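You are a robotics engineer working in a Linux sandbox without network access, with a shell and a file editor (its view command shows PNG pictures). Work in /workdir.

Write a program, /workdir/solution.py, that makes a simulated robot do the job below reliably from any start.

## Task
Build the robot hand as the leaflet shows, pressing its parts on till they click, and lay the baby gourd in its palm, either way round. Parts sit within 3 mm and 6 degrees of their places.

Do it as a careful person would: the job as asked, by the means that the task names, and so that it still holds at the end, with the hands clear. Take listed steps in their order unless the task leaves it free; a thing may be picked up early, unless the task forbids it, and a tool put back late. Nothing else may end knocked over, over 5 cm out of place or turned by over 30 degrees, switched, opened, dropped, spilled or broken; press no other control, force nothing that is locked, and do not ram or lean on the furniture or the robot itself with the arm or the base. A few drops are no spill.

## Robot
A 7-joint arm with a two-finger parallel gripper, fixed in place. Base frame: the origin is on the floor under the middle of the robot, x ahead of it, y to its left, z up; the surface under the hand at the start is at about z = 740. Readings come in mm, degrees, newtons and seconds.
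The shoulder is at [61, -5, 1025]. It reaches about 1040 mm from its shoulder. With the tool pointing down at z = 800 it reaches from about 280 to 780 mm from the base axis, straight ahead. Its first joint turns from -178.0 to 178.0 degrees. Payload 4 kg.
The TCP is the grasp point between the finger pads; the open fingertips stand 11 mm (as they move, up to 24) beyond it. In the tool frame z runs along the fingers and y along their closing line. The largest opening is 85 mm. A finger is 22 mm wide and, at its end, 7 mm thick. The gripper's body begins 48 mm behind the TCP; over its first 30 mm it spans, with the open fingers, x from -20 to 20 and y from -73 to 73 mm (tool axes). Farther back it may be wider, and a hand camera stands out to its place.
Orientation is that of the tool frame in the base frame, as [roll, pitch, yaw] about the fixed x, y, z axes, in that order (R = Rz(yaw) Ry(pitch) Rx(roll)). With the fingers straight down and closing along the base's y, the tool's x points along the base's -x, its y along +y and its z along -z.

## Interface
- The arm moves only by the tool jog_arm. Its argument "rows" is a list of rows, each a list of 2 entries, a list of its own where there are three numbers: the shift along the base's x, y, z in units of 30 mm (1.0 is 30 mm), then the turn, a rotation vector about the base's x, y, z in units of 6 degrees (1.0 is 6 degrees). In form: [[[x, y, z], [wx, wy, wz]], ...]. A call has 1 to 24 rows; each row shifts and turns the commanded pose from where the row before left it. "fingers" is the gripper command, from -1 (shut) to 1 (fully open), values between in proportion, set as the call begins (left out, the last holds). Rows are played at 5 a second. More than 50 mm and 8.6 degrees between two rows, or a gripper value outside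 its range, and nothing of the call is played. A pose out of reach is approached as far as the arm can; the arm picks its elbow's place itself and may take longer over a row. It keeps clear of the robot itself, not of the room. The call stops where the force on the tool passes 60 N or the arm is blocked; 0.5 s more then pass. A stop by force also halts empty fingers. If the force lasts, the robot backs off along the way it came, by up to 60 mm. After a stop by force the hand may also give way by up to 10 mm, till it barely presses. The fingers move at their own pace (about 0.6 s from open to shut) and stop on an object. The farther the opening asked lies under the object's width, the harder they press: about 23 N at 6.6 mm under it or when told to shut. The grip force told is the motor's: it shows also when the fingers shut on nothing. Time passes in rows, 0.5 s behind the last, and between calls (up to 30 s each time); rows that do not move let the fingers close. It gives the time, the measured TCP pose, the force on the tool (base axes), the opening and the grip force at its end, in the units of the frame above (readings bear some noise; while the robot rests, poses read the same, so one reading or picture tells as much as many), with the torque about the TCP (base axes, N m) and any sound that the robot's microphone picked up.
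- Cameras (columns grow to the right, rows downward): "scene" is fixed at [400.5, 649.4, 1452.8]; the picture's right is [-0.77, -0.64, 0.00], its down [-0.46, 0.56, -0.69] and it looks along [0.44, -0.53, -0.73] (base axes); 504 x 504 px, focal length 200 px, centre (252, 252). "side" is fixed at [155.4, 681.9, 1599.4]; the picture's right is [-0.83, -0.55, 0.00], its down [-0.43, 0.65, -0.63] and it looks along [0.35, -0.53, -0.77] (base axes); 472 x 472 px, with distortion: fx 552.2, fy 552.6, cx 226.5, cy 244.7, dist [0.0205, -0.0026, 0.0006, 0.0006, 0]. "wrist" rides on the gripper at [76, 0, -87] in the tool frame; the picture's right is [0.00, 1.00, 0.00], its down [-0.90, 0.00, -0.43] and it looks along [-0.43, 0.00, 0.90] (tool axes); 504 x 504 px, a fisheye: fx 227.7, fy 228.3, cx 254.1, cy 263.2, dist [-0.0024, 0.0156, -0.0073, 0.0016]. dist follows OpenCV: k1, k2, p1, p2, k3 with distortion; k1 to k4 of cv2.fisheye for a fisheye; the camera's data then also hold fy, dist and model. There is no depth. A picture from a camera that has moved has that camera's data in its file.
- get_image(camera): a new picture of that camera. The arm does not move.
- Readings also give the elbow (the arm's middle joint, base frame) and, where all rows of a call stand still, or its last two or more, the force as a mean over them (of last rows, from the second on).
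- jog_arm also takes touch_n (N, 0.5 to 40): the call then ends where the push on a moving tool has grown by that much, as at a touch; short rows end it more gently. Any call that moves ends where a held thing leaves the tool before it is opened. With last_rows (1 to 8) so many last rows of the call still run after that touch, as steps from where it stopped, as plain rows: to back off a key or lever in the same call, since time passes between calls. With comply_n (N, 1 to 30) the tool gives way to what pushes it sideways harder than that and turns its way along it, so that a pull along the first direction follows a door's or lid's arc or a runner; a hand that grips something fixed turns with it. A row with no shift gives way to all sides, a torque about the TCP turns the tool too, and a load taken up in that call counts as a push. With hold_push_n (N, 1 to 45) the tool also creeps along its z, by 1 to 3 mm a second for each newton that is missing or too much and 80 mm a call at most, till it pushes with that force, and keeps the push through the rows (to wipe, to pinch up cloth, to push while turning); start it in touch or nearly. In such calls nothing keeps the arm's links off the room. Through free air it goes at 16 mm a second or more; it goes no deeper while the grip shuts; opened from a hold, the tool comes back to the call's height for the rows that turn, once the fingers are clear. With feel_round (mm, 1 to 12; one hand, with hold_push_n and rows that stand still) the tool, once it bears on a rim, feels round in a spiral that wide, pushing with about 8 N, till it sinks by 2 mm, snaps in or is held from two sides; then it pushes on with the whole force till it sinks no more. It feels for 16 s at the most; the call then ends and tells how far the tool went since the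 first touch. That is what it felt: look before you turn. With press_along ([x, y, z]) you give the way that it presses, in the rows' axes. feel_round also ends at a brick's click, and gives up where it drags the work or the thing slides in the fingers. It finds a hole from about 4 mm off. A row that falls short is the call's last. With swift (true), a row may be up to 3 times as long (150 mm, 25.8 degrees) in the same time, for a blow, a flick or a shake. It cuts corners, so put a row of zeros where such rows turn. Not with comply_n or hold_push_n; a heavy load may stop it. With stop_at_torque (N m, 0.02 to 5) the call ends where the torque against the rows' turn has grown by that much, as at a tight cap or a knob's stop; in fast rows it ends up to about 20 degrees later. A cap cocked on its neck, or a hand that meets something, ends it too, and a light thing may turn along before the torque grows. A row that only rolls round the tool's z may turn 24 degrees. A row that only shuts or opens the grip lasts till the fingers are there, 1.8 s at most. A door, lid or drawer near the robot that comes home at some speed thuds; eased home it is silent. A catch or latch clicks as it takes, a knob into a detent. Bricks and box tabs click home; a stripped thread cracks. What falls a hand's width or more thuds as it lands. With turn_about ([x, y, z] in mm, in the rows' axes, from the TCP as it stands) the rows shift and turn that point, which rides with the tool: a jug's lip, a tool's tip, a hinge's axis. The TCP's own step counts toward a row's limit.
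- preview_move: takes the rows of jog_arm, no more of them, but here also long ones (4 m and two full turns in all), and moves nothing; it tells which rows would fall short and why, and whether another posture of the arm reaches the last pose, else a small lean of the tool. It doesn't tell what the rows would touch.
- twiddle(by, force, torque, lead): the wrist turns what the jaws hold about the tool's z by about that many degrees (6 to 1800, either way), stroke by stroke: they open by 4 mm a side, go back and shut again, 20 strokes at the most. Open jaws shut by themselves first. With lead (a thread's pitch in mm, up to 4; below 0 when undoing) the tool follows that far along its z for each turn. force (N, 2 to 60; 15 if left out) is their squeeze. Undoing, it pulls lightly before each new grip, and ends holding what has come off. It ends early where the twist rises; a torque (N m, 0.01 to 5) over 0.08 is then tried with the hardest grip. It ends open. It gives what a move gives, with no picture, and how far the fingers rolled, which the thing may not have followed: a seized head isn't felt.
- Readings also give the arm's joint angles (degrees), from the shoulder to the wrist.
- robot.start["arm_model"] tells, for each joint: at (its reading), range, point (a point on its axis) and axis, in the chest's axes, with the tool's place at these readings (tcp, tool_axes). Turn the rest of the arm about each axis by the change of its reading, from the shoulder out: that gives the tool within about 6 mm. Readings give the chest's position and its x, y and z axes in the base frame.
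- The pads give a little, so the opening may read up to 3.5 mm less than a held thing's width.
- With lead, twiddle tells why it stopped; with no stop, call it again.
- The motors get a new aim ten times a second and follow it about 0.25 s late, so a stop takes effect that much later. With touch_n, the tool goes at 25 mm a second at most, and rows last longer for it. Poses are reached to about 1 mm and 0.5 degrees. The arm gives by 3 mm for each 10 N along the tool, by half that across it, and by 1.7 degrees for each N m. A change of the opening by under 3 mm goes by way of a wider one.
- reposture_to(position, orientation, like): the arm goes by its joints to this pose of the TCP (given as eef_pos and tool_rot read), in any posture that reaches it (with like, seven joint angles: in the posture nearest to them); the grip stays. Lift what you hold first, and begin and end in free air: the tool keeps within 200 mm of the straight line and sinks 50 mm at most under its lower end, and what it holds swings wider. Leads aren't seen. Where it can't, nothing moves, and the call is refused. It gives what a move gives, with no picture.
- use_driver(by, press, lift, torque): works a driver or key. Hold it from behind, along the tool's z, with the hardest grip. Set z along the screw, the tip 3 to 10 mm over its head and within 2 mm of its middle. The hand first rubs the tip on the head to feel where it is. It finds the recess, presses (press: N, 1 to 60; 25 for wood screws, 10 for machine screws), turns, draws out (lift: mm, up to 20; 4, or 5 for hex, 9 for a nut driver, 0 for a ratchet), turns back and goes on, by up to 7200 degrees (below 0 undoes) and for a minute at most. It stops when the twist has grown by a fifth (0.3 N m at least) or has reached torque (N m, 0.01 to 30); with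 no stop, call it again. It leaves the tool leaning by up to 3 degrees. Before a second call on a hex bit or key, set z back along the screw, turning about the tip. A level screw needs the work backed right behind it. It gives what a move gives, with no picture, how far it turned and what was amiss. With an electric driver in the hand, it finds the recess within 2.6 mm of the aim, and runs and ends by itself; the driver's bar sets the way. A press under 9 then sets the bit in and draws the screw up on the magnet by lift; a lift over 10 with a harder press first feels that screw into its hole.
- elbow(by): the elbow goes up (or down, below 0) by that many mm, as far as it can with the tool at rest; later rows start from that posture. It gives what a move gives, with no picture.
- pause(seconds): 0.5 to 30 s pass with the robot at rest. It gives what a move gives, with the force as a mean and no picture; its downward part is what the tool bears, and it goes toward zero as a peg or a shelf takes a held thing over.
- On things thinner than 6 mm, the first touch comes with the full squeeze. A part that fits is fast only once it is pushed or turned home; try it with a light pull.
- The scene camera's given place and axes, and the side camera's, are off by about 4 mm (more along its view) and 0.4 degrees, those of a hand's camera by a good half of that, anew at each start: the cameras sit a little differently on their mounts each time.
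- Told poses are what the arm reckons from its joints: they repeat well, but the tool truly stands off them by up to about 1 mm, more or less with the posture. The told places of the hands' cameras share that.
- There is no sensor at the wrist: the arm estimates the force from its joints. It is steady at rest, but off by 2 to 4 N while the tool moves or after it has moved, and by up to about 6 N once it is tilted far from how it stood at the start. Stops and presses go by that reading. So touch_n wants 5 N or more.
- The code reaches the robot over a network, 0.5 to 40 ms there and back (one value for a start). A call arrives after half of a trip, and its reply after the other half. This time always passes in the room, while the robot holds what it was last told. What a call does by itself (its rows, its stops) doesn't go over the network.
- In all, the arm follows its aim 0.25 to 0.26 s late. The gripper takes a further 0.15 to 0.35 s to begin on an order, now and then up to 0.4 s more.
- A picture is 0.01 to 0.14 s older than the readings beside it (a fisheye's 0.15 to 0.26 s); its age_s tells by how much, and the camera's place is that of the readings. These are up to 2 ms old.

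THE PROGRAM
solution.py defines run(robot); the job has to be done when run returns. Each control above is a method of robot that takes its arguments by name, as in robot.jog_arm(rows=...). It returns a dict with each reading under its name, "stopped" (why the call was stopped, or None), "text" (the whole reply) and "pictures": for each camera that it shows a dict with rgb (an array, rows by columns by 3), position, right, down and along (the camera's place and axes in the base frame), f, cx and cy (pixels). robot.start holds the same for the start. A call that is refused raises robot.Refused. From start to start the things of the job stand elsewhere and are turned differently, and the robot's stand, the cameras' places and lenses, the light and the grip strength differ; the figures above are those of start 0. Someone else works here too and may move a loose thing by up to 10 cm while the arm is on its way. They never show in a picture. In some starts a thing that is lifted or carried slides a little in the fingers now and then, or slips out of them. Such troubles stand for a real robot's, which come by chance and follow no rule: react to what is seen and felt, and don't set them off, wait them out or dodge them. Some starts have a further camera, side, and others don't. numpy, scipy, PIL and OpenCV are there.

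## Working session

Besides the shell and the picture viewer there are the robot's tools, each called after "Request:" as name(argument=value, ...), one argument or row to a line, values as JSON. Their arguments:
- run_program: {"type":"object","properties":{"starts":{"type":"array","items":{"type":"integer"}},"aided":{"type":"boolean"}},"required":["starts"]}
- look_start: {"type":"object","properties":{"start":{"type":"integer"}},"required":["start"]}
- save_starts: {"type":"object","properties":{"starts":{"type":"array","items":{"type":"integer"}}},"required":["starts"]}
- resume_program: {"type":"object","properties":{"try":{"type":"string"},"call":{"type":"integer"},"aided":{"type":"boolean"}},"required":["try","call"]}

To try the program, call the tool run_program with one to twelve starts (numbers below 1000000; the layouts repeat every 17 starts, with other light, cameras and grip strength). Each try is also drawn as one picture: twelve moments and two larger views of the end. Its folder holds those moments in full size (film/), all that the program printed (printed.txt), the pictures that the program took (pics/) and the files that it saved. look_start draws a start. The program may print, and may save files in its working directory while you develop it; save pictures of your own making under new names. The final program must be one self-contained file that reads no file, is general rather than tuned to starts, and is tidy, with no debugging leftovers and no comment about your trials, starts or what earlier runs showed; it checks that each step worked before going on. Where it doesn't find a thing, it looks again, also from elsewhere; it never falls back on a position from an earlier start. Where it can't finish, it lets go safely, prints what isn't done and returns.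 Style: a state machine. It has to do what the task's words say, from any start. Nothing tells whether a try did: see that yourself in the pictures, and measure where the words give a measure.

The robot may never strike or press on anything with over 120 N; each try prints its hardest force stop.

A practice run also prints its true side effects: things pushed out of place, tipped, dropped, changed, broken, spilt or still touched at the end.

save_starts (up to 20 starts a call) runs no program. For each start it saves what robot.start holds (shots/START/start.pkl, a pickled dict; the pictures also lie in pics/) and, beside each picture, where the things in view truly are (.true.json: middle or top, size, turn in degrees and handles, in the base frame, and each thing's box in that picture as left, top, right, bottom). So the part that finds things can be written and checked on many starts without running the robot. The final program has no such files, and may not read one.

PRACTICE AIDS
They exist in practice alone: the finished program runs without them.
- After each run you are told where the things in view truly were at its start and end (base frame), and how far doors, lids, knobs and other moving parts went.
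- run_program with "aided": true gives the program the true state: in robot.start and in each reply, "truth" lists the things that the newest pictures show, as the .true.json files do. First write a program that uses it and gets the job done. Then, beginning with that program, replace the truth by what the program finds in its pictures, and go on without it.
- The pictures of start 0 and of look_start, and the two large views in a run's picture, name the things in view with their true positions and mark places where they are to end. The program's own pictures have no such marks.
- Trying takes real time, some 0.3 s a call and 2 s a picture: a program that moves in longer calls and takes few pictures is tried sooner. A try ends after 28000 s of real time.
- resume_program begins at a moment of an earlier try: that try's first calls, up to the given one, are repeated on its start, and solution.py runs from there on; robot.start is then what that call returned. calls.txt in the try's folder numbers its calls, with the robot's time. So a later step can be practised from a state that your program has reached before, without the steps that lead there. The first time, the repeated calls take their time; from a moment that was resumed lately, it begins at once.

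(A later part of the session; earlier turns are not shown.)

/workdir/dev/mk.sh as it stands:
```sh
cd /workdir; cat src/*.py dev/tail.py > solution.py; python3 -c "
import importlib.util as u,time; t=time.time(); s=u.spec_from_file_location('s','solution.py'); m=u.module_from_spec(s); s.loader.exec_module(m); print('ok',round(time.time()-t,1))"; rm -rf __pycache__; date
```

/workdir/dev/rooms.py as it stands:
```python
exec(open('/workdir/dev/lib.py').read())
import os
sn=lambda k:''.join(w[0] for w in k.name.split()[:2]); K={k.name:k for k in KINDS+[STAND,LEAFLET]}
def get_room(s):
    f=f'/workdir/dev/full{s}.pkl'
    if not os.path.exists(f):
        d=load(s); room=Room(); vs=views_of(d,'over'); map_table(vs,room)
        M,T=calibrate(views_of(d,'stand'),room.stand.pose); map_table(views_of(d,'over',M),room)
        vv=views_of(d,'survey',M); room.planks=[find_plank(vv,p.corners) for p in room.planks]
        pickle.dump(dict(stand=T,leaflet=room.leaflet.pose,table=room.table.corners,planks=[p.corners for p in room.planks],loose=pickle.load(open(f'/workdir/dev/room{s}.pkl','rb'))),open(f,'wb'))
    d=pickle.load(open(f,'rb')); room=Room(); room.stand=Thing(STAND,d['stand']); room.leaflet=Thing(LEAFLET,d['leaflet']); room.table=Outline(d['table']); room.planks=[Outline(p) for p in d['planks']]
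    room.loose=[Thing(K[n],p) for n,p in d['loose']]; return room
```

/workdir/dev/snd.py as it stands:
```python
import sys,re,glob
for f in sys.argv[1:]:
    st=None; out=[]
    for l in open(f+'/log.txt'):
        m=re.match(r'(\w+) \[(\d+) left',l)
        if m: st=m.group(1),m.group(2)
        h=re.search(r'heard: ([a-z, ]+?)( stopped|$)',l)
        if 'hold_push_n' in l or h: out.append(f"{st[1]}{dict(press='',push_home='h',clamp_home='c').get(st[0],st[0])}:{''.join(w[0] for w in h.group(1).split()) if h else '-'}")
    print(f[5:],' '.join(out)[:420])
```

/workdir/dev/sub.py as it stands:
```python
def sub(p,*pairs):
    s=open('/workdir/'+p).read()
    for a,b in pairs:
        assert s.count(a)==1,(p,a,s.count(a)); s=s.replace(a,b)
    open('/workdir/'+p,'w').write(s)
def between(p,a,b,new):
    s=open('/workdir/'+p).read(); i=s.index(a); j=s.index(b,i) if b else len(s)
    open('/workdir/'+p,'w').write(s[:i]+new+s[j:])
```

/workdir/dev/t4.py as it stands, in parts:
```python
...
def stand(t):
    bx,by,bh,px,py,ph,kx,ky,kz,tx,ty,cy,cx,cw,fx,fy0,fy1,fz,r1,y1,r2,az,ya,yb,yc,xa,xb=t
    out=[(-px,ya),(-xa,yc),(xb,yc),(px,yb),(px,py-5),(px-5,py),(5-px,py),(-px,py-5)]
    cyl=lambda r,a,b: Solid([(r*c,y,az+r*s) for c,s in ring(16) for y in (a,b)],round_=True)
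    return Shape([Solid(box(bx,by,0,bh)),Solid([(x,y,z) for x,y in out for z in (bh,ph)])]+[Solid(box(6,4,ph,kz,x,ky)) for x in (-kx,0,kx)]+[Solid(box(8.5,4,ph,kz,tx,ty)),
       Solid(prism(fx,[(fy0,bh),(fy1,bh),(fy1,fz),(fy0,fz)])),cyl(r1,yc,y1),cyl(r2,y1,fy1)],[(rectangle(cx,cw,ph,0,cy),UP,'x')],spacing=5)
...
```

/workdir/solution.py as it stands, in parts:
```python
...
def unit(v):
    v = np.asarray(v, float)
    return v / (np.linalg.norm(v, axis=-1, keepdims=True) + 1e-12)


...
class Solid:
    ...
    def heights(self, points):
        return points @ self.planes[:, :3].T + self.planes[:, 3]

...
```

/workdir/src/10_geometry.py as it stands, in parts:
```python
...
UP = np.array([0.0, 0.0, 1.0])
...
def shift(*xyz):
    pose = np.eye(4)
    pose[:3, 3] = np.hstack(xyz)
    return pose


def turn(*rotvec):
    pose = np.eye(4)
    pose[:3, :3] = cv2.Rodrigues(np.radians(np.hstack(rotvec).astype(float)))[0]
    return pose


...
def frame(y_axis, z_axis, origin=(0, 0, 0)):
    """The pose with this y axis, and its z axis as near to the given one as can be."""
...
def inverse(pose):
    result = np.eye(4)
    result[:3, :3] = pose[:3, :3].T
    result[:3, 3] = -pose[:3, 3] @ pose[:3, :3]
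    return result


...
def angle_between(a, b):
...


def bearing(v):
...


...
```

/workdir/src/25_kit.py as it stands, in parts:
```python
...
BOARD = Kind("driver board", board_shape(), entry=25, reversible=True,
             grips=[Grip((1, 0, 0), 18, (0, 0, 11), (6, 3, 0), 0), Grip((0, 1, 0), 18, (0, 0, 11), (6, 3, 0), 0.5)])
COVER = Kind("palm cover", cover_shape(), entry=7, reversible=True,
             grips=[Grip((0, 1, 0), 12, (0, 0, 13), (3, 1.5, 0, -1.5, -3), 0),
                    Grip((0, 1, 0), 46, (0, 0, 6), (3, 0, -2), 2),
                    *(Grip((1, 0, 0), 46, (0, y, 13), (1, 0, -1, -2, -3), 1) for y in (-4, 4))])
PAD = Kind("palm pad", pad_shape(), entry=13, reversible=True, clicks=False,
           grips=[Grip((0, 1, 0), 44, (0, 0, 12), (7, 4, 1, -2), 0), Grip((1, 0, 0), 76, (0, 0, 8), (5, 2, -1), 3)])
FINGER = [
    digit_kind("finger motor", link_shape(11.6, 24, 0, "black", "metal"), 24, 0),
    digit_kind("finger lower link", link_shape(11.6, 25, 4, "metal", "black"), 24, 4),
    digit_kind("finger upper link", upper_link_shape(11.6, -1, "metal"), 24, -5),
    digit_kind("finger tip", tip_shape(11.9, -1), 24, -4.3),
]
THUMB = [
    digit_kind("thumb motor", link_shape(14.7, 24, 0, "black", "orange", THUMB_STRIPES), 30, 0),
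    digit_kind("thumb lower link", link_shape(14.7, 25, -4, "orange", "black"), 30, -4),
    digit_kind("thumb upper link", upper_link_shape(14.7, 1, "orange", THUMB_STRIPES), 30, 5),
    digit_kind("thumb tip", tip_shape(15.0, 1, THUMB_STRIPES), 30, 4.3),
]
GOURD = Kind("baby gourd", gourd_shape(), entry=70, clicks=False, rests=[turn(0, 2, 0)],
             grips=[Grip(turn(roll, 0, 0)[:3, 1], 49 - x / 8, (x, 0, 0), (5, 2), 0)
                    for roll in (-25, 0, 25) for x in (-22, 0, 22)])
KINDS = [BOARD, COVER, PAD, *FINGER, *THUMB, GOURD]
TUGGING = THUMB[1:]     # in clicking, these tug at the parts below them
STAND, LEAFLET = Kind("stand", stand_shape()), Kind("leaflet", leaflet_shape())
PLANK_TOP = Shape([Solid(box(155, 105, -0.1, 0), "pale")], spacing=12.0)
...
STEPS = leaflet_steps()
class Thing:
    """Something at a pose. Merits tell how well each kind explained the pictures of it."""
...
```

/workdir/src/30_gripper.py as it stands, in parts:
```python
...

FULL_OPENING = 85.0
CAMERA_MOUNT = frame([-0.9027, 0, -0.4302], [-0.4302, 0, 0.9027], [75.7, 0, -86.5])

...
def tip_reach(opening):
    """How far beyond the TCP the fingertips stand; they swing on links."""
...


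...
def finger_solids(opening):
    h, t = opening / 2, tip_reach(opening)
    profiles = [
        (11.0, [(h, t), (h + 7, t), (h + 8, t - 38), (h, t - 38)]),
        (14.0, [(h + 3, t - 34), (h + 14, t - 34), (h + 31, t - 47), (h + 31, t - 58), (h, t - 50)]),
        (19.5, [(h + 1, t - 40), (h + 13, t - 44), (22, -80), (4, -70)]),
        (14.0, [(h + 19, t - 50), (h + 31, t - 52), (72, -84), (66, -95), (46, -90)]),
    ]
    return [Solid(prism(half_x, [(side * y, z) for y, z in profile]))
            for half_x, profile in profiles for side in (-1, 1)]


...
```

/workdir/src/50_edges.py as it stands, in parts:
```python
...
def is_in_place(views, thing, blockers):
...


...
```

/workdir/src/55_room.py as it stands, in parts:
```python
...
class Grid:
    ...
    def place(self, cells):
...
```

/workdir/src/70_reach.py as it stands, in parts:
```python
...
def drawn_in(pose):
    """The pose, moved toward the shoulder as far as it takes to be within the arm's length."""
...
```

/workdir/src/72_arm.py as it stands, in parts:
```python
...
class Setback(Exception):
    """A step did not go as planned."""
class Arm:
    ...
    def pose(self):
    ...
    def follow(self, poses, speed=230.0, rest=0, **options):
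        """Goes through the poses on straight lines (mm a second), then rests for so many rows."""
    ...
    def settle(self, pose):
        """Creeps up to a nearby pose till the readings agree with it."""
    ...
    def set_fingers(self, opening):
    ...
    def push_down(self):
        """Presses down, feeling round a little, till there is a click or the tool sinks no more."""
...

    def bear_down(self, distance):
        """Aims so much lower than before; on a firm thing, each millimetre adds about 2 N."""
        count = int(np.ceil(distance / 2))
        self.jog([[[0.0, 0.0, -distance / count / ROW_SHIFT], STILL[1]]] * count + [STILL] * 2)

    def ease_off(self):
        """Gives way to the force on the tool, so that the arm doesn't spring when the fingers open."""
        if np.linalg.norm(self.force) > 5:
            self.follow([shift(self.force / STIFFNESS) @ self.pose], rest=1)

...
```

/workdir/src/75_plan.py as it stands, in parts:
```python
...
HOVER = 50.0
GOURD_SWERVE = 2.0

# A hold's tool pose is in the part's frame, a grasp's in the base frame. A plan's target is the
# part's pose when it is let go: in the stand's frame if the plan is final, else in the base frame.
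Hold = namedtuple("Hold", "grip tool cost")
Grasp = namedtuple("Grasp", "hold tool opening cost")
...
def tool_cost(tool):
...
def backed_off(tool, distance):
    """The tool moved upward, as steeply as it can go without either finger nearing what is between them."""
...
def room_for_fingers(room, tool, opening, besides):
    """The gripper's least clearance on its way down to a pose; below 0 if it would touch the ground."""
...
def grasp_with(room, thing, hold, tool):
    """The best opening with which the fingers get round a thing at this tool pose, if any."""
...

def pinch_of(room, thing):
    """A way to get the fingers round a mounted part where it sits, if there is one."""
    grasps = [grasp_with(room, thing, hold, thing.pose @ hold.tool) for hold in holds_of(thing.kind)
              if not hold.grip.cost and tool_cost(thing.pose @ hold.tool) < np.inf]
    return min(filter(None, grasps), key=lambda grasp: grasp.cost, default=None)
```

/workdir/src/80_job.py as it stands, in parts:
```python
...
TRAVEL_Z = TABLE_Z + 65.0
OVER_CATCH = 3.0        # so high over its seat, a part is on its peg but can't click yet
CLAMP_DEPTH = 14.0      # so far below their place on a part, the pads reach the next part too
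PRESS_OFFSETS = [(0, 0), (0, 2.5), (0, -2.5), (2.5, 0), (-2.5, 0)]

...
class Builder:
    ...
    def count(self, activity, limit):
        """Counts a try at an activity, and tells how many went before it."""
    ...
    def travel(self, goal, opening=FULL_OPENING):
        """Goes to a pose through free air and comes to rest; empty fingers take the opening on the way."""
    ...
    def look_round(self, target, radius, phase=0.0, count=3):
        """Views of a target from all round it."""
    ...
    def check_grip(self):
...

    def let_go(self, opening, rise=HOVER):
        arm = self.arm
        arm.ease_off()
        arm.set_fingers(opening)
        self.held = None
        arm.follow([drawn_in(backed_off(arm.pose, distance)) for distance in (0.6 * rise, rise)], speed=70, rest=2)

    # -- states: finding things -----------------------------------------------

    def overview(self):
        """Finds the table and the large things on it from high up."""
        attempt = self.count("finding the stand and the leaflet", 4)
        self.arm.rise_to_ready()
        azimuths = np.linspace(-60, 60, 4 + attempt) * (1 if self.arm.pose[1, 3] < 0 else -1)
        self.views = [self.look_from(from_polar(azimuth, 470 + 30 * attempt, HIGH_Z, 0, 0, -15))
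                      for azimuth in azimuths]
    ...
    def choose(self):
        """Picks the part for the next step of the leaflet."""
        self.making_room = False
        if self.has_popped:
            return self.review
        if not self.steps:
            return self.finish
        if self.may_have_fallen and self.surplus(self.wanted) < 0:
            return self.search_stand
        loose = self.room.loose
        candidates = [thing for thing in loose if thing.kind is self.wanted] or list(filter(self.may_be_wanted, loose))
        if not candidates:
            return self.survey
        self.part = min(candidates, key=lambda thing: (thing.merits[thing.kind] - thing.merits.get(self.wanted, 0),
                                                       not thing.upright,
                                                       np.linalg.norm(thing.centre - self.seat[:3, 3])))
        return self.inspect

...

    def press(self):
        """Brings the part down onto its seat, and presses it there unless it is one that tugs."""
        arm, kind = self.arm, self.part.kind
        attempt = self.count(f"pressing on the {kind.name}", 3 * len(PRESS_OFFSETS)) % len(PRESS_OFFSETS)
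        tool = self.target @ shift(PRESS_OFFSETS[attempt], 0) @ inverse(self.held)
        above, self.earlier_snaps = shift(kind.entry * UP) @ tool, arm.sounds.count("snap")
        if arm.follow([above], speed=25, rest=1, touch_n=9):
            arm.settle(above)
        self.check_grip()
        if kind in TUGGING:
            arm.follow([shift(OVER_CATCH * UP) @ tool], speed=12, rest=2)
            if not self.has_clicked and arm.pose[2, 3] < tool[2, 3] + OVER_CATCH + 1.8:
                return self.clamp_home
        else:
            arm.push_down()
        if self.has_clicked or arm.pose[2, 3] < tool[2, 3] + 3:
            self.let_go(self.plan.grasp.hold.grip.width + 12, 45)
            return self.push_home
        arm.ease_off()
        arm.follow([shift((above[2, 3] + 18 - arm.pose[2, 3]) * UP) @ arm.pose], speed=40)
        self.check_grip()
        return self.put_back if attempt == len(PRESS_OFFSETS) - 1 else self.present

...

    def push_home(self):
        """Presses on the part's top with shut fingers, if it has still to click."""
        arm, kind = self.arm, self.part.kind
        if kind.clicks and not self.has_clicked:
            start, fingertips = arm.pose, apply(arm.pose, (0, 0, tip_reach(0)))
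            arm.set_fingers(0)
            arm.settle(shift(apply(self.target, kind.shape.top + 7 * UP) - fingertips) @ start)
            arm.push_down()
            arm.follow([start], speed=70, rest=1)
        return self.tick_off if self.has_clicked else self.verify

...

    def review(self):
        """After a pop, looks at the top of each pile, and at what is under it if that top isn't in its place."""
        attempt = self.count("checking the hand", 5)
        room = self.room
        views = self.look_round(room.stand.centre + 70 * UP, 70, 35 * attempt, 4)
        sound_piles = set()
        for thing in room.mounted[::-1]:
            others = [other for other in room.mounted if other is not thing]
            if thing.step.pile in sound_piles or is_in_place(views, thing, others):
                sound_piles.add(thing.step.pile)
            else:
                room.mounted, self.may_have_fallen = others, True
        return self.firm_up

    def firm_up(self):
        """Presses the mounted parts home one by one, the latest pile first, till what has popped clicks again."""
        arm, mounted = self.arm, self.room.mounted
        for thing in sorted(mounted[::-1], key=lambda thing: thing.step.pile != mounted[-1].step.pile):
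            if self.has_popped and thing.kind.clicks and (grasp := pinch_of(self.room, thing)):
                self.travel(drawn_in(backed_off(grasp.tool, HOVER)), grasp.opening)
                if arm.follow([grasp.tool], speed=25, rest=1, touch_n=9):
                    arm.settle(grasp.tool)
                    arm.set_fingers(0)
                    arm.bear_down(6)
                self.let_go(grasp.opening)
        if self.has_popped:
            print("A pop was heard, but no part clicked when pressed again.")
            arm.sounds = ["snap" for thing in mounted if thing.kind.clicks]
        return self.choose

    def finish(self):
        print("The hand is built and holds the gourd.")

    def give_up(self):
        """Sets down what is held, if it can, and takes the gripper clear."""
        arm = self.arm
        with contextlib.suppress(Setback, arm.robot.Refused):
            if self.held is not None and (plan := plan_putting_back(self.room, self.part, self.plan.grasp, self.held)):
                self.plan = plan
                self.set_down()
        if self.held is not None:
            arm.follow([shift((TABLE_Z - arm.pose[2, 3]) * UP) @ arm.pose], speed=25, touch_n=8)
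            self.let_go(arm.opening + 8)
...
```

```bash
cd /workdir && cat > /tmp/e.py <<'E'
exec(open('/workdir/dev/sub.py').read())
sub('src/25_kit.py',('''TUGGING = THUMB[1:]     # in clicking, these tug at the parts below them
''',''))
between('src/75_plan.py','def pinch_of(',None,'''def nips_of(kind):
    """Holds that take a part of a digit from the side with the pads' corners, clear of the parts on top of it."""
    holds = []
    for (grip, across), side, pitch, rise in itertools.product(
            (kind.grips[:2], kind.grips[1::-1]), (1, -1), (-46, -38, -30, 30, 38, 46), (-2, 0, 2, 4)):
        way = np.sign(pitch)
        corner = frame(side * np.array(grip.axis), -UP, grip.point) @ shift(way * (7 - across.width / 2), 0, -rise)
        tool = corner @ turn(0, pitch, 0) @ shift(-way * PAD_HALF_WIDTH, 0, -tip_reach(grip.width))
        holds.append(Hold(grip, tool, grip.cost + abs(grip.point[2] + rise - 13) / 5))
    return holds


def nip_of(room, thing):
    """A way to get the fingers round a part of a digit where it is mounted, if there is one."""
    grasps = [grasp_with(room, thing, hold, thing.pose @ hold.tool) for hold in nips_of(thing.kind)
              if tool_cost(thing.pose @ hold.tool) < np.inf]
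    return min(filter(None, grasps), key=lambda grasp: grasp.cost, default=None)


''')
sub('src/30_gripper.py',('''FULL_OPENING = 85.0
''','''FULL_OPENING, PAD_HALF_WIDTH = 85.0, 11.0
'''),('(11.0, [(h, t)','(PAD_HALF_WIDTH, [(h, t)'))
between('src/80_job.py','    def press(self):','    def push_home(self):','''    def press(self):
        """Presses the part onto its seat; where it sticks, the next try is a little to one side."""
        arm, kind = self.arm, self.part.kind
        attempt = self.count(f"pressing on the {kind.name}", 3 * len(PRESS_OFFSETS)) % len(PRESS_OFFSETS)
        tool = self.target @ shift(PRESS_OFFSETS[attempt], 0) @ inverse(self.held)
        above, self.earlier_snaps = shift(kind.entry * UP) @ tool, arm.sounds.count("snap")
        if arm.follow([above], speed=25, rest=1, touch_n=9):
            arm.settle(above)
        self.check_grip()
        arm.push_down()
        if self.has_clicked or arm.pose[2, 3] < tool[2, 3] + 3:
            self.let_go(self.plan.grasp.hold.grip.width + 12, 45)
            return self.push_home
        arm.ease_off()
        arm.follow([shift((above[2, 3] + 18 - arm.pose[2, 3]) * UP) @ arm.pose], speed=40)
        self.check_grip()
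        return self.put_back if attempt == len(PRESS_OFFSETS) - 1 else self.present

''')
between('src/80_job.py','    def review(self):','    def finish(self):','''    def firm_up(self):
        """After a pop, presses each part of the latest digit home again, from the bottom up; later, of all digits."""
        attempt = self.count("pressing home what has popped", 12)
        arm, mounted = self.arm, self.room.mounted
        for thing in mounted:
            is_suspect = thing.kind in FINGER + THUMB and (thing.step.pile == mounted[-1].step.pile or attempt == 3)
            if self.has_popped and is_suspect and (grasp := nip_of(self.room, thing)):
                self.nip_home(grasp)
        if self.has_popped and attempt >= 4:
            print("A pop was heard, but no part clicks when it is pressed again.")
            arm.sounds = ["snap" for thing in mounted if thing.kind.clicks]
        return self.review if self.has_popped else self.choose

    def review(self):
        """Looks at the top of each pile, and at what is under it if that top isn't in its place."""
        attempt = self.count("checking the hand", 12)
        room = self.room
        views = self.look_round(room.stand.centre + 70 * UP, 70, 35 * attempt, 4)
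        sound_piles = set()
        for thing in room.mounted[::-1]:
            others = [other for other in room.mounted if other is not thing]
            if thing.step.pile in sound_piles or is_in_place(views, thing, others):
                sound_piles.add(thing.step.pile)
            else:
                room.mounted, self.may_have_fallen = others, True
        return self.choose

''')
sub('src/80_job.py',('''OVER_CATCH = 3.0        # so high over its seat, a part is on its peg but can't click yet
CLAMP_DEPTH = 14.0      # so far below their place on a part, the pads reach the next part too
''',''),
('''            return self.review
        if not self.steps''','''            return self.firm_up
        if not self.steps'''),
('''    # -- states: finding things''','''    def nip_home(self, grasp):
        """Takes a mounted part where it sits and bears down on it, no harder than it takes to click."""
        arm, snaps = self.arm, self.arm.sounds.count("snap")
        self.travel(drawn_in(backed_off(grasp.tool, HOVER)), grasp.opening)
        if arm.follow([grasp.tool], speed=25, rest=2, touch_n=9):
            arm.settle(grasp.tool)
            arm.set_fingers(0)
            for distance in (2.5, 1.5, 1.5):
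                if arm.sounds.count("snap") == snaps:
                    arm.follow([shift(-distance * UP) @ arm.pose], speed=8, rest=2)
        self.let_go(grasp.opening)

    # -- states: finding things'''),
('''    def finish(self):
''','''    def finish(self):
        self.arm.follow([drawn_in(shift(80 * UP) @ self.arm.pose)], rest=2)
'''))
between('src/72_arm.py','    def bear_down(','    def ease_off(','')
E
python3 /tmp/e.py; cat > dev/t15.py <<'E'
exec(open('/workdir/dev/rooms.py').read())
for s in map(int,sys.argv[1:]):
    room=get_room(s); out=[]; tm=0; T=room.stand.pose
    for step in STEPS[:-1]:
        c=[t for t in room.loose if t.kind is step.kind]
        if c: room.loose.remove(c[0])
        room.mounted.append(Thing(step.kind,T@step.seat,step=step))
        if step.kind in THUMB[1:] or step is STEPS[-2]:
            o=[]
            for t in room.mounted:
                if t.kind in (THUMB if step.kind in THUMB else FINGER):
                    t0=time.time(); g=nip_of(room,t); tm=max(tm,time.time()-t0)
                    o.append('-' if not g else f'{"xy"[int(g.hold.grip.cost>0)]}'+(f'{angle_between(g.tool[:3,2],-UP):.0f}o{g.opening:.0f}c{g.cost:.1f}' if step.kind in THUMB else ''))
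            out.append((' ' if step.kind in THUMB else '').join(o))
    print(s,round(tm,1),round(bearing(T[:3,0])),' | '.join(out))
E
export OMP_NUM_THREADS=1 OPENBLAS_NUM_THREADS=1; (python3 dev/t15.py 1 3 4 5 6 7 > /tmp/c1.txt & python3 dev/t15.py 8 9 10 11 12 13 16 > /tmp/c2.txt; wait); cat /tmp/c1.txt /tmp/c2.txt
```

```text
1 0.8 -89 x30o60c8.4 y32o39c1.5 | x30o60c8.4 x30o60c2.1 x30o44c1.5 | x30o60c8.4 x30o60c2.1 x30o52c1.5 y32o47c1.5 | y-y--xyyyyyy
3 0.8 -89 - y32o39c1.5 | - x30o60c1.6 x30o44c0.7 | - x30o60c1.6 x30o52c0.7 x30o44c0.7 | yxyxxxxxxxxx
4 0.8 -101 - y32o39c1.5 | - x30o60c1.6 x30o44c0.7 | - x30o60c1.6 x30o52c0.7 x30o44c0.7 | y-y--xyyyyyy
5 0.9 -46 - y32o39c1.5 | - x30o60c1.6 x30o44c0.7 | - x30o60c1.6 x30o52c0.7 x30o44c0.8 | y-y--xyyyyyy
6 1.0 -90 - y32o39c1.5 | - x30o60c1.6 x30o44c0.7 | - x30o60c1.6 x30o52c0.7 x30o44c0.7 | yxyxxxxxxyxx
7 0.8 -92 - y32o39c1.5 | - x30o60c1.6 x30o44c0.7 | - x30o60c1.6 x30o52c0.7 x30o44c1.0 | y-y--xyyyyyy
8 0.8 -97 - y32o39c1.5 | - x30o60c1.6 x30o44c0.7 | - x30o60c1.6 x30o52c0.7 x30o44c0.7 | yxy--xyyyyyy
9 0.8 1 x30o60c1.5 x30o44c0.7 | x30o60c1.5 x30o44c0.7 x30o44c0.7 | x30o60c1.5 x30o44c0.7 x30o52c0.7 x30o44c0.7 | xxxxxxxxxxxx
10 0.9 -89 - y32o39c1.5 | - x30o60c1.6 x30o44c0.7 | - x30o60c1.6 x30o52c0.7 x30o44c1.1 | y-y--xyyyyyy
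11 0.8 -89 - y32o39c1.5 | - x30o60c1.6 x30o44c0.7 | - x30o60c1.6 x30o52c0.7 x30o44c0.7 | yxyx-xyyyyyy
12 1.0 -51 x30o60c8.1 y32o39c1.5 | x30o60c8.1 x30o60c1.6 x30o44c0.7 | x30o60c8.1 x30o60c1.6 x30o52c0.7 x30o44c0.7 | yxyxxxyyyxyy
13 0.8 -130 - y32o55c1.5 | - x30o60c1.6 x30o44c0.7 | - x30o60c1.6 x30o52c0.7 x30o44c0.7 | yxyxxxyyyyyy
16 0.8 -92 x30o60c2.7 x30o44c0.8 | x30o60c2.7 x30o44c0.8 x30o44c0.7 | x30o60c2.7 x30o44c0.8 x30o52c0.7 x30o44c0.7 | y-y--xyyyxxx
```

```bash
cd /workdir && cat > /tmp/e.py <<'E'
exec(open('/workdir/dev/sub.py').read())
between('src/75_plan.py','def nips_of(',None,'''def side_holds(kind, overlap, heights):
    """Holds from the side, with the pads' corners so far over a part of a digit; shut, if they stand off it."""
    holds = []
    for (grip, across), side, pitch, height in itertools.product(
            (kind.grips[:2], kind.grips[1::-1]), (1, -1), (-46, -38, -30, 30, 38, 46), heights):
        way, reach = np.sign(pitch), tip_reach(grip.width if overlap > 0 else 0)
        middle = frame(side * np.array(grip.axis), -UP, (*grip.point[:2], height))
        tool = (middle @ shift(way * (overlap - across.width / 2), 0, 0) @ turn(0, pitch, 0)
                @ shift(-way * PAD_HALF_WIDTH, 0, -reach))
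        holds.append(Hold(grip, tool, 2 * grip.cost + abs(height - heights[0]) / 4 + (abs(pitch) < 35) * overlap / 7))
    return holds


def plan_nip(room, thing):
    """A way to pinch a mounted part from the side, clear of the parts on top of it."""
    grasps = [grasp_with(room, thing, hold, thing.pose @ hold.tool) for hold in side_holds(thing.kind, 7, (12, 15))
              if tool_cost(thing.pose @ hold.tool) < np.inf]
    return min(filter(None, grasps), key=lambda grasp: grasp.cost, default=None)


def plan_rub(room, thing):
    """A way to bring the shut fingers beside a mounted motor, which sits too low to be pinched from the side."""
    grasps = []
    for hold in side_holds(thing.kind, -RUB_GAP, (20,)):
        tool = thing.pose @ hold.tool
        if tool_cost(tool) < np.inf and (slack := room_for_fingers(room, tool, 0, None)) > 2:
            grasps.append(Grasp(hold, tool, 0, tool_cost(tool) - 0.3 * slack))
    return min(grasps, key=lambda grasp: grasp.cost, default=None)


''')
sub('src/75_plan.py',('GOURD_SWERVE = 2.0\n','GOURD_SWERVE = 2.0\nRUB_GAP = 8.0\n'))
between('src/80_job.py','    def nip_home(','    # -- states: finding things','''    def reach_in(self, grasp):
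        """Brings the empty fingers to a mounted part."""
        self.travel(drawn_in(backed_off(grasp.tool, HOVER)), grasp.opening)
        if not self.arm.follow([grasp.tool], speed=25, rest=2, touch_n=9):
            raise Setback("the fingers met something on their way into the hand")
        self.arm.settle(grasp.tool)

    def nip_home(self, grasp):
        self.reach_in(grasp)
        self.arm.edge_on(-1.5 * UP, 4)
        self.let_go(grasp.opening)

    def rub_home(self, grasp):
        arm, inward = self.arm, unit(grasp.tool[:3, 2] * (1, 1, 0))
        self.reach_in(grasp)
        arm.settle(shift((RUB_GAP - 2) * inward) @ grasp.tool)
        arm.edge_on(inward - 0.6 * UP, 9)
        clear = shift(8 * UP - 12 * inward) @ arm.pose
        arm.follow([clear, backed_off(clear, HOVER)], speed=50, rest=2)

''')
sub('src/80_job.py',('''        for thing in mounted:
            is_suspect = thing.kind in FINGER + THUMB and (thing.step.pile == mounted[-1].step.pile or attempt == 3)
            if self.has_popped and is_suspect and (grasp := nip_of(self.room, thing)):
                self.nip_home(grasp)
''','''        for thing in mounted:
            is_suspect = thing.kind in FINGER + THUMB and (thing.step.pile == mounted[-1].step.pile or attempt == 3)
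            plan, act = (plan_rub, self.rub_home) if thing.kind in MOTORS else (plan_nip, self.nip_home)
            if self.has_popped and is_suspect and (grasp := plan(self.room, thing)):
                act(grasp)
'''))
sub('src/25_kit.py',('KINDS = [BOARD, COVER, PAD, *FINGER, *THUMB, GOURD]\n','KINDS = [BOARD, COVER, PAD, *FINGER, *THUMB, GOURD]\nMOTORS = [FINGER[0], THUMB[0]]\n'))
sub('src/72_arm.py',('''    def ease_off(''','''    def edge_on(self, step, count):
        """Shuts the fingers and goes on by small steps till there is a click, or the force is high enough for one."""
        snaps = self.sounds.count("snap")
        self.set_fingers(0)
        for _ in range(count):
            if self.sounds.count("snap") == snaps and np.linalg.norm(self.force) < 13:
                self.follow([shift(step) @ self.pose], rest=2)

    def ease_off('''))
sub('dev/t15.py',('g=nip_of(room,t)','g=(plan_rub if t.kind in MOTORS else plan_nip)(room,t)'))
E
python3 /tmp/e.py; export OMP_NUM_THREADS=1 OPENBLAS_NUM_THREADS=1; (python3 dev/t15.py 1 3 4 5 6 7 > /tmp/c1.txt & python3 dev/t15.py 8 9 10 11 12 13 16 > /tmp/c2.txt; wait); cat /tmp/c1.txt /tmp/c2.txt | awk -F'|' '{print substr($1,1,22),"|",$3,"|",$4}'; bash dev/mk.sh && echo 'STEPS[:]=[s for s in STEPS if s.kind in THUMB]' >> solution.py
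```

```text
1 0.4 -89 y30o0c-1.8 y |  y30o0c-1.7 x30o60c3.8 y40o47c2.3 y40o39c2.3  |  y-y--xyyyyyy
3 0.4 -89 y30o0c-1.8 y |  y30o0c-1.7 x38o38c3.0 x38o52c1.2 x38o44c1.2  |  yxyxxxxxxyyy
4 0.4 -101 y30o0c-1.8  |  y30o0c-1.7 x30o60c3.3 x30o52c1.7 x30o44c1.7  |  y-y--xyyyyyy
5 0.5 -46 y30o0c-1.8 y |  y30o0c-1.7 x30o60c3.3 x30o52c1.7 x30o44c1.8  |  y-y--xyyyyyy
6 0.5 -90 y30o0c-1.8 y |  y30o0c-1.7 x38o38c3.0 x38o52c1.2 x38o44c1.2  |  yxyxxxyxxyyy
7 0.4 -92 y30o0c-1.8 y |  y30o0c-1.7 x30o60c3.3 x30o52c1.7 x30o44c2.0  |  y-y--xyyyyyy
8 0.4 -97 y30o0c-1.8 y |  y30o0c-1.7 x38o38c3.1 x38o52c1.5 x30o44c1.7  |  y-y--xyyyyyy
9 0.4 1 x30o0c-0.4 x38 |  x30o0c-0.4 x38o44c1.2 x38o52c1.2 x38o44c1.2  |  xxxxxxxxxxxx
10 0.5 -89 y30o0c-1.8  |  y30o0c-1.7 x30o60c3.3 x30o52c1.7 x30o44c2.0  |  y-y--xyyyyyy
11 0.4 -89 y30o0c-1.8  |  y30o0c-1.7 x38o38c3.1 x38o52c1.5 x30o44c1.7  |  y-yx-xyyyyyy
12 0.5 -51 y30o0c-1.8  |  y30o0c-1.7 x38o38c3.0 x38o52c1.3 x38o44c1.6  |  yxyxxxyyyyyy
13 0.4 -130 y30o0c-1.8 |  y30o0c-1.7 x38o38c3.0 x38o52c1.3 x38o44c1.6  |  y-yxxxyyyyyy
16 0.5 -92 y30o0c-1.8  |  y30o0c-1.7 x30o44c1.8 x30o52c1.7 x30o44c1.7  |  y-y--xyyyxxx
ok 0.5
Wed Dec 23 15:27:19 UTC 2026
```

Request:
run_program(
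  starts=[18,20,22,26,30,33],
)

```text
start 18: the program ran to its end; ended at 489 s after 275 calls; force stops 0; side effects: none; picture: runs/029_start18/film.png
truly, at the start (base frame, mm): robot hand stand middle [594.0, -18.0, 772.0], turned -89.0 degrees; palm pad middle [835.0, -360.0, 751.0], turned -19.0 degrees; baby gourd middle [548.0, -216.0, 772.0], turned -90.0 degrees; driver board middle [730.0, -299.0, 757.0], turned -30.0 degrees; palm cover middle [531.0, -477.0, 749.0], turned 97.0 degrees; finger motor middle [759.0, 253.0, 756.0], turned -86.0 degrees; finger lower link middle [464.0, 47.0, 756.0], turned 120.0 degrees; finger upper link middle [831.0, 172.0, 755.0], turned 105.0 degrees; finger tip middle [734.0, 31.0, 756.0], turned 63.0 degrees; finger motor middle [552.0, 178.0, 765.0], turned 6.0 degrees; finger lower link middle [551.0, 224.0, 765.0], turned 105.0 degrees; finger upper link middle [572.0, 308.0, 764.0], turned 43.0 degrees; finger tip middle [536.0, 425.0, 760.0], turned 106.0 degrees; finger motor middle [785.0, 64.0, 756.0], turned 61.0 degrees; finger lower link middle [766.0, -222.0, 756.0], turned 45.0 degrees; finger upper link middle [713.0, 220.0, 753.0], turned 59.0 degrees
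truly, at the end (base frame, mm): robot hand stand middle [594.0, -18.0, 772.0], turned -89.0 degrees; palm pad middle [835.0, -360.0, 751.0], turned -19.0 degrees; baby gourd middle [548.0, -216.0, 772.0], turned -90.0 degrees; driver board middle [730.0, -299.0, 757.0], turned -30.0 degrees; palm cover middle [531.0, -477.0, 749.0], turned 97.0 degrees; finger motor middle [759.0, 253.0, 756.0], turned -86.0 degrees; finger lower link middle [464.0, 47.0, 756.0], turned 120.0 degrees; finger upper link middle [831.0, 172.0, 755.0], turned 105.0 degrees; finger tip middle [734.0, 31.0, 756.0], turned 63.0 degrees; finger motor middle [552.0, 178.0, 765.0], turned 6.0 degrees; finger lower link middle [551.0, 224.0, 765.0], turned 105.0 degrees; finger upper link middle [572.0, 308.0, 764.0], turned 43.0 degrees; finger tip middle [536.0, 425.0, 760.0], turned 106.0 degrees; finger motor middle [785.0, 64.0, 756.0], turned 61.0 degrees; finger lower link middle [766.0, -222.0, 756.0], turned 45.0 degrees; finger upper link middle [713.0, 220.0, 753.0], turned 59.0 degrees
The hand is built and holds the gourd.
left 0 real 392 cpu 31

start 20: the program ran to its end; ended at 694 s after 413 calls; force stops 0; side effects: none; picture: runs/029_start20/film.png
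truly, at the start (base frame, mm): robot hand stand middle [469.0, 7.0, 772.0], turned -89.0 degrees; palm pad middle [407.0, -327.0, 760.0], turned -93.0 degrees; baby gourd middle [314.0, -257.0, 763.0], turned 75.0 degrees; driver board middle [309.0, 29.0, 748.0], turned -41.0 degrees; palm cover middle [517.0, -344.0, 758.0], turned 149.0 degrees; finger motor middle [678.0, 334.0, 756.0], turned -9.0 degrees; finger lower link middle [592.0, 55.0, 756.0], turned -10.0 degrees; finger upper link middle [285.0, 323.0, 755.0], turned 178.0 degrees; finger tip middle [360.0, 228.0, 765.0], turned 22.0 degrees; finger motor middle [468.0, 428.0, 765.0], turned -93.0 degrees; finger lower link middle [595.0, 207.0, 752.0], turned -1.0 degrees; finger upper link middle [602.0, 422.0, 752.0], turned -158.0 degrees; finger tip middle [630.0, 162.0, 756.0], turned 99.0 degrees; finger motor middle [303.0, -75.0, 756.0], turned -110.0 degrees; finger lower link middle [627.0, -59.0, 756.0], turned 60.0 degrees; finger upper link middle [573.0, 153.0, 760.0], turned 38.0 degrees
truly, at the end (base frame, mm): robot hand stand middle [469.0, 7.0, 772.0], turned -89.0 degrees; palm pad middle [407.0, -327.0, 760.0], turned -93.0 degrees; baby gourd middle [314.0, -257.0, 763.0], turned 75.0 degrees; driver board middle [309.0, 29.0, 748.0], turned -41.0 degrees; palm cover middle [517.0, -344.0, 758.0], turned 149.0 degrees; finger motor middle [678.0, 334.0, 756.0], turned -9.0 degrees; finger lower link middle [592.0, 55.0, 756.0], turned -10.0 degrees; finger upper link middle [285.0, 323.0, 755.0], turned 178.0 degrees; finger tip middle [360.0, 228.0, 765.0], turned 22.0 degrees; finger motor middle [468.0, 428.0, 765.0], turned -93.0 degrees; finger lower link middle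 [595.0, 207.0, 752.0], turned -1.0 degrees; finger upper link middle [602.0, 422.0, 752.0], turned -158.0 degrees; finger tip middle [630.0, 162.0, 756.0], turned 99.0 degrees; finger motor middle [303.0, -75.0, 756.0], turned -110.0 degrees; finger lower link middle [627.0, -59.0, 756.0], turned 60.0 degrees; finger upper link middle [573.0, 153.0, 760.0], turned 38.0 degrees
A pop was heard, but no part clicks when it is pressed again.
The hand is built and holds the gourd.
left 0 real 465 cpu 33

start 22: the program ran to its end; ended at 423 s after 232 calls; force stops 0; side effects: none; picture: runs/029_start22/film.png
truly, at the start (base frame, mm): robot hand stand middle [481.0, 256.0, 772.0], turned -46.0 degrees; palm pad middle [733.0, -127.0, 756.0], turned 111.0 degrees; baby gourd middle [681.0, 274.0, 767.0], turned -134.0 degrees; driver board middle [378.0, 360.0, 757.0], turned 169.0 degrees; palm cover middle [775.0, 245.0, 749.0], turned 77.0 degrees; finger motor middle [398.0, 612.0, 756.0], turned 47.0 degrees; finger lower link middle [283.0, 376.0, 765.0], turned 177.0 degrees; finger upper link middle [172.0, 520.0, 764.0], turned 122.0 degrees; finger tip middle [519.0, 527.0, 756.0], turned -146.0 degrees; finger motor middle [246.0, 235.0, 756.0], turned -96.0 degrees; finger lower link middle [189.0, 460.0, 765.0], turned 161.0 degrees; finger upper link middle [364.0, 138.0, 755.0], turned -82.0 degrees; finger tip middle [559.0, 481.0, 756.0], turned 6.0 degrees; finger motor middle [192.0, 309.0, 756.0], turned 132.0 degrees; finger lower link middle [241.0, 500.0, 765.0], turned 59.0 degrees; finger upper link middle [597.0, 409.0, 755.0], turned 49.0 degrees
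truly, at the end (base frame, mm): robot hand stand middle [481.0, 256.0, 772.0], turned -46.0 degrees; palm pad middle [733.0, -127.0, 756.0], turned 111.0 degrees; baby gourd middle [681.0, 274.0, 767.0], turned -134.0 degrees; driver board middle [378.0, 360.0, 757.0], turned 169.0 degrees; palm cover middle [775.0, 245.0, 749.0], turned 77.0 degrees; finger motor middle [398.0, 612.0, 756.0], turned 47.0 degrees; finger lower link middle [283.0, 376.0, 765.0], turned 177.0 degrees; finger upper link middle [172.0, 520.0, 764.0], turned 122.0 degrees; finger tip middle [519.0, 527.0, 756.0], turned -146.0 degrees; finger motor middle [246.0, 235.0, 756.0], turned -96.0 degrees; finger lower link middle [189.0, 460.0, 765.0], turned 161.0 degrees; finger upper link middle [364.0, 138.0, 755.0], turned -82.0 degrees; finger tip middle [559.0, 481.0, 756.0], turned 6.0 degrees; finger motor middle [192.0, 309.0, 756.0], turned 132.0 degrees; finger lower link middle [241.0, 500.0, 765.0], turned 59.0 degrees; finger upper link middle [597.0, 409.0, 755.0], turned 49.0 degrees
The hand is built and holds the gourd.
left 0 real 344 cpu 34

start 26: the program ran to its end; ended at 362 s after 182 calls; force stops 0; side effects: none; picture: runs/029_start26/film.png
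truly, at the start (base frame, mm): robot hand stand middle [664.0, -46.0, 772.0], turned 1.0 degrees; palm pad middle [495.0, -454.0, 757.0], turned -1.0 degrees; baby gourd middle [548.0, -266.0, 772.0], turned -90.0 degrees; driver board middle [469.0, -103.0, 748.0], turned -116.0 degrees; palm cover middle [458.0, -248.0, 749.0], turned -44.0 degrees; finger motor middle [819.0, 240.0, 756.0], turned -81.0 degrees; finger lower link middle [615.0, 289.0, 765.0], turned -148.0 degrees; finger upper link middle [580.0, 184.0, 764.0], turned 116.0 degrees; finger tip middle [803.0, 97.0, 756.0], turned -163.0 degrees; finger motor middle [429.0, 246.0, 752.0], turned -22.0 degrees; finger lower link middle [461.0, -20.0, 756.0], turned -173.0 degrees; finger upper link middle [468.0, 177.0, 764.0], turned -121.0 degrees; finger tip middle [457.0, 33.0, 756.0], turned -49.0 degrees; finger motor middle [632.0, 128.0, 765.0], turned -178.0 degrees; finger lower link middle [512.0, 335.0, 765.0], turned 41.0 degrees; finger upper link middle [750.0, 201.0, 755.0], turned 98.0 degrees
truly, at the end (base frame, mm): robot hand stand middle [664.0, -46.0, 772.0], turned 1.0 degrees; palm pad middle [495.0, -454.0, 757.0], turned -1.0 degrees; baby gourd middle [548.0, -266.0, 772.0], turned -90.0 degrees; driver board middle [469.0, -103.0, 748.0], turned -116.0 degrees; palm cover middle [458.0, -248.0, 749.0], turned -44.0 degrees; finger motor middle [819.0, 240.0, 756.0], turned -81.0 degrees; finger lower link middle [615.0, 289.0, 765.0], turned -148.0 degrees; finger upper link middle [580.0, 184.0, 764.0], turned 116.0 degrees; finger tip middle [803.0, 97.0, 756.0], turned -163.0 degrees; finger motor middle [429.0, 246.0, 752.0], turned -22.0 degrees; finger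 lower link middle [461.0, -20.0, 756.0], turned -173.0 degrees; finger upper link middle [468.0, 177.0, 764.0], turned -121.0 degrees; finger tip middle [457.0, 33.0, 756.0], turned -49.0 degrees; finger motor middle [632.0, 128.0, 765.0], turned -178.0 degrees; finger lower link middle [512.0, 335.0, 765.0], turned 41.0 degrees; finger upper link middle [750.0, 201.0, 755.0], turned 98.0 degrees
The hand is built and holds the gourd.
left 0 real 302 cpu 27

start 30: the program ran to its end; ended at 590 s after 349 calls; force stops 0; side effects: none; picture: runs/029_start30/film.png
truly, at the start (base frame, mm): robot hand stand middle [322.0, -378.0, 772.0], turned -130.0 degrees; palm pad middle [-39.0, -562.0, 751.0], turned -158.0 degrees; baby gourd middle [378.0, -626.0, 763.0], turned -136.0 degrees; driver board middle [0.0, -688.0, 754.0], turned 25.0 degrees; palm cover middle [186.0, -621.0, 758.0], turned 49.0 degrees; finger motor middle [614.0, -310.0, 752.0], turned -162.0 degrees; finger lower link middle [419.0, -183.0, 765.0], turned -134.0 degrees; finger upper link middle [494.0, -28.0, 755.0], turned 104.0 degrees; finger tip middle [548.0, -227.0, 765.0], turned -65.0 degrees; finger motor middle [179.0, -298.0, 756.0], turned -38.0 degrees; finger lower link middle [628.0, -2.0, 756.0], turned 83.0 degrees; finger upper link middle [691.0, -136.0, 759.0], turned -99.0 degrees; finger tip middle [454.0, -234.0, 765.0], turned -123.0 degrees; finger motor middle [685.0, -62.0, 756.0], turned 3.0 degrees; finger lower link middle [296.0, -219.0, 756.0], turned -85.0 degrees; finger upper link middle [523.0, -94.0, 764.0], turned 119.0 degrees
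truly, at the end (base frame, mm): robot hand stand middle [322.0, -378.0, 772.0], turned -130.0 degrees; palm pad middle [-39.0, -562.0, 751.0], turned -158.0 degrees; baby gourd middle [378.0, -626.0, 763.0], turned -136.0 degrees; driver board middle [0.0, -688.0, 754.0], turned 25.0 degrees; palm cover middle [186.0, -621.0, 758.0], turned 49.0 degrees; finger motor middle [614.0, -310.0, 752.0], turned -162.0 degrees; finger lower link middle [419.0, -183.0, 765.0], turned -134.0 degrees; finger upper link middle [494.0, -28.0, 755.0], turned 104.0 degrees; finger tip middle [548.0, -227.0, 765.0], turned -65.0 degrees; finger motor middle [179.0, -298.0, 756.0], turned -38.0 degrees; finger lower link middle [628.0, -2.0, 756.0], turned 83.0 degrees; finger upper link middle [691.0, -136.0, 759.0], turned -99.0 degrees; finger tip middle [454.0, -234.0, 765.0], turned -123.0 degrees; finger motor middle [685.0, -62.0, 756.0], turned 3.0 degrees; finger lower link middle [296.0, -219.0, 756.0], turned -85.0 degrees; finger upper link middle [523.0, -94.0, 764.0], turned 119.0 degrees
Setback: stopped in row 3: the held thing left the tool; the commanded pose is now the measured one
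The hand is built and holds the gourd.
left 0 real 455 cpu 37

start 33: the program ran to its end; ended at 1257 s after 734 calls; force stops 0; side effects: none; picture: runs/029_start33/film.png
truly, at the start (base frame, mm): robot hand stand middle [515.0, 239.0, 772.0], turned -93.0 degrees; palm pad middle [359.0, -104.0, 751.0], turned 119.0 degrees; baby gourd middle [448.0, 34.0, 772.0], turned -90.0 degrees; driver board middle [409.0, -230.0, 748.0], turned -76.0 degrees; palm cover middle [740.0, -93.0, 749.0], turned -130.0 degrees; finger motor middle [454.0, 493.0, 765.0], turned 83.0 degrees; finger lower link middle [494.0, 536.0, 765.0], turned -67.0 degrees; finger upper link middle [688.0, 505.0, 755.0], turned -4.0 degrees; finger tip middle [372.0, 665.0, 756.0], turned -147.0 degrees; finger motor middle [486.0, 342.0, 752.0], turned 89.0 degrees; finger lower link middle [358.0, 360.0, 756.0], turned -23.0 degrees; finger upper link middle [352.0, 566.0, 755.0], turned 101.0 degrees; finger tip middle [358.0, 492.0, 756.0], turned 154.0 degrees; finger motor middle [369.0, 257.0, 756.0], turned -171.0 degrees; finger lower link middle [569.0, 530.0, 765.0], turned -140.0 degrees; finger upper link middle [677.0, 659.0, 755.0], turned 50.0 degrees
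truly, at the end (base frame, mm): robot hand stand middle [515.0, 239.0, 772.0], turned -93.0 degrees; palm pad middle [359.0, -104.0, 751.0], turned 119.0 degrees; baby gourd middle [448.0, 34.0, 772.0], turned -90.0 degrees; driver board middle [398.0, -245.0, 748.0], turned -64.0 degrees; palm cover middle [740.0, -93.0, 749.0], turned -130.0 degrees; finger motor middle [454.0, 493.0, 765.0], turned 83.0 degrees; finger lower link middle [494.0, 536.0, 765.0], turned -67.0 degrees; finger upper link middle [688.0, 505.0, 755.0], turned -4.0 degrees; finger tip middle [372.0, 665.0, 756.0], turned -147.0 degrees; finger motor middle [680.0, 42.0, 756.0], turned -80.0 degrees; finger lower link middle [353.0, 362.0, 756.0], turned -23.0 degrees; finger upper link middle [352.0, 566.0, 755.0], turned 101.0 degrees; finger tip middle [358.0, 492.0, 756.0], turned 154.0 degrees; finger motor middle [369.0, 257.0, 756.0], turned -171.0 degrees; finger lower link middle [570.0, 530.0, 765.0], turned -140.0 degrees; finger upper link middle [677.0, 659.0, 755.0], turned 50.0 degrees
Setback: stopped in row 12: the held thing left the tool; the commanded pose is now the measured one
Setback: stopped in row 8: the held thing left the tool; the commanded pose is now the measured one
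The hand is built and holds the gourd.
left 0 real 919 cpu 89
```

```bash
cd /workdir && python3 dev/snd.py runs/029_*
```

```text
029_start18 4:s 3:sp 2firm_up:s 2:sp 1firm_up:s 1:spp 0firm_up:s 0firm_up:p 0firm_up:s 0firm_up:s
029_start20 4:s 3:sp 2firm_up:s 2:sp 1firm_up:p 1firm_up:s 1firm_up:s 1firm_up:p 1firm_up:s 1:sppp 0firm_up:s 0firm_up:s 0firm_up:p 0firm_up:s 0firm_up:p 0firm_up:s 0firm_up:p 0firm_up:s 0firm_up:p 0firm_up:s 0firm_up:p 0firm_up:s 0firm_up:p 0firm_up:s 0firm_up:p 0firm_up:s 0firm_up:p 0firm_up:s 0firm_up:p 0firm_up:s
029_start22 4:s 3:sp 2firm_up:s 2:spp 1firm_up:s 1firm_up:sp 1firm_up:s 1:sp 0firm_up:s
029_start26 4:s 3:sp 2firm_up:s 2:sp 1firm_up:s 1:sp 0firm_up:s
029_start30 4:s 3:sp 2firm_up:s 2:sp 1firm_up:p 1firm_up:s 1firm_up:s 1:spp 0firm_up:s 0firm_up:p 0firm_up:s 0firm_up:p 0firm_up:s 0firm_up:p 0firm_up:sp 0firm_up:s 0firm_up:s
029_start33 4:s 3:sp 2firm_up:s 2:sp 1firm_up:s 1firm_up:p 4pick:p 4:s 3pick:p 3:- 3:sp 2firm_up:s 2:p 2:s 1firm_up:s 1:spp 0firm_up:s 0firm_up:sp 0firm_up:s
```

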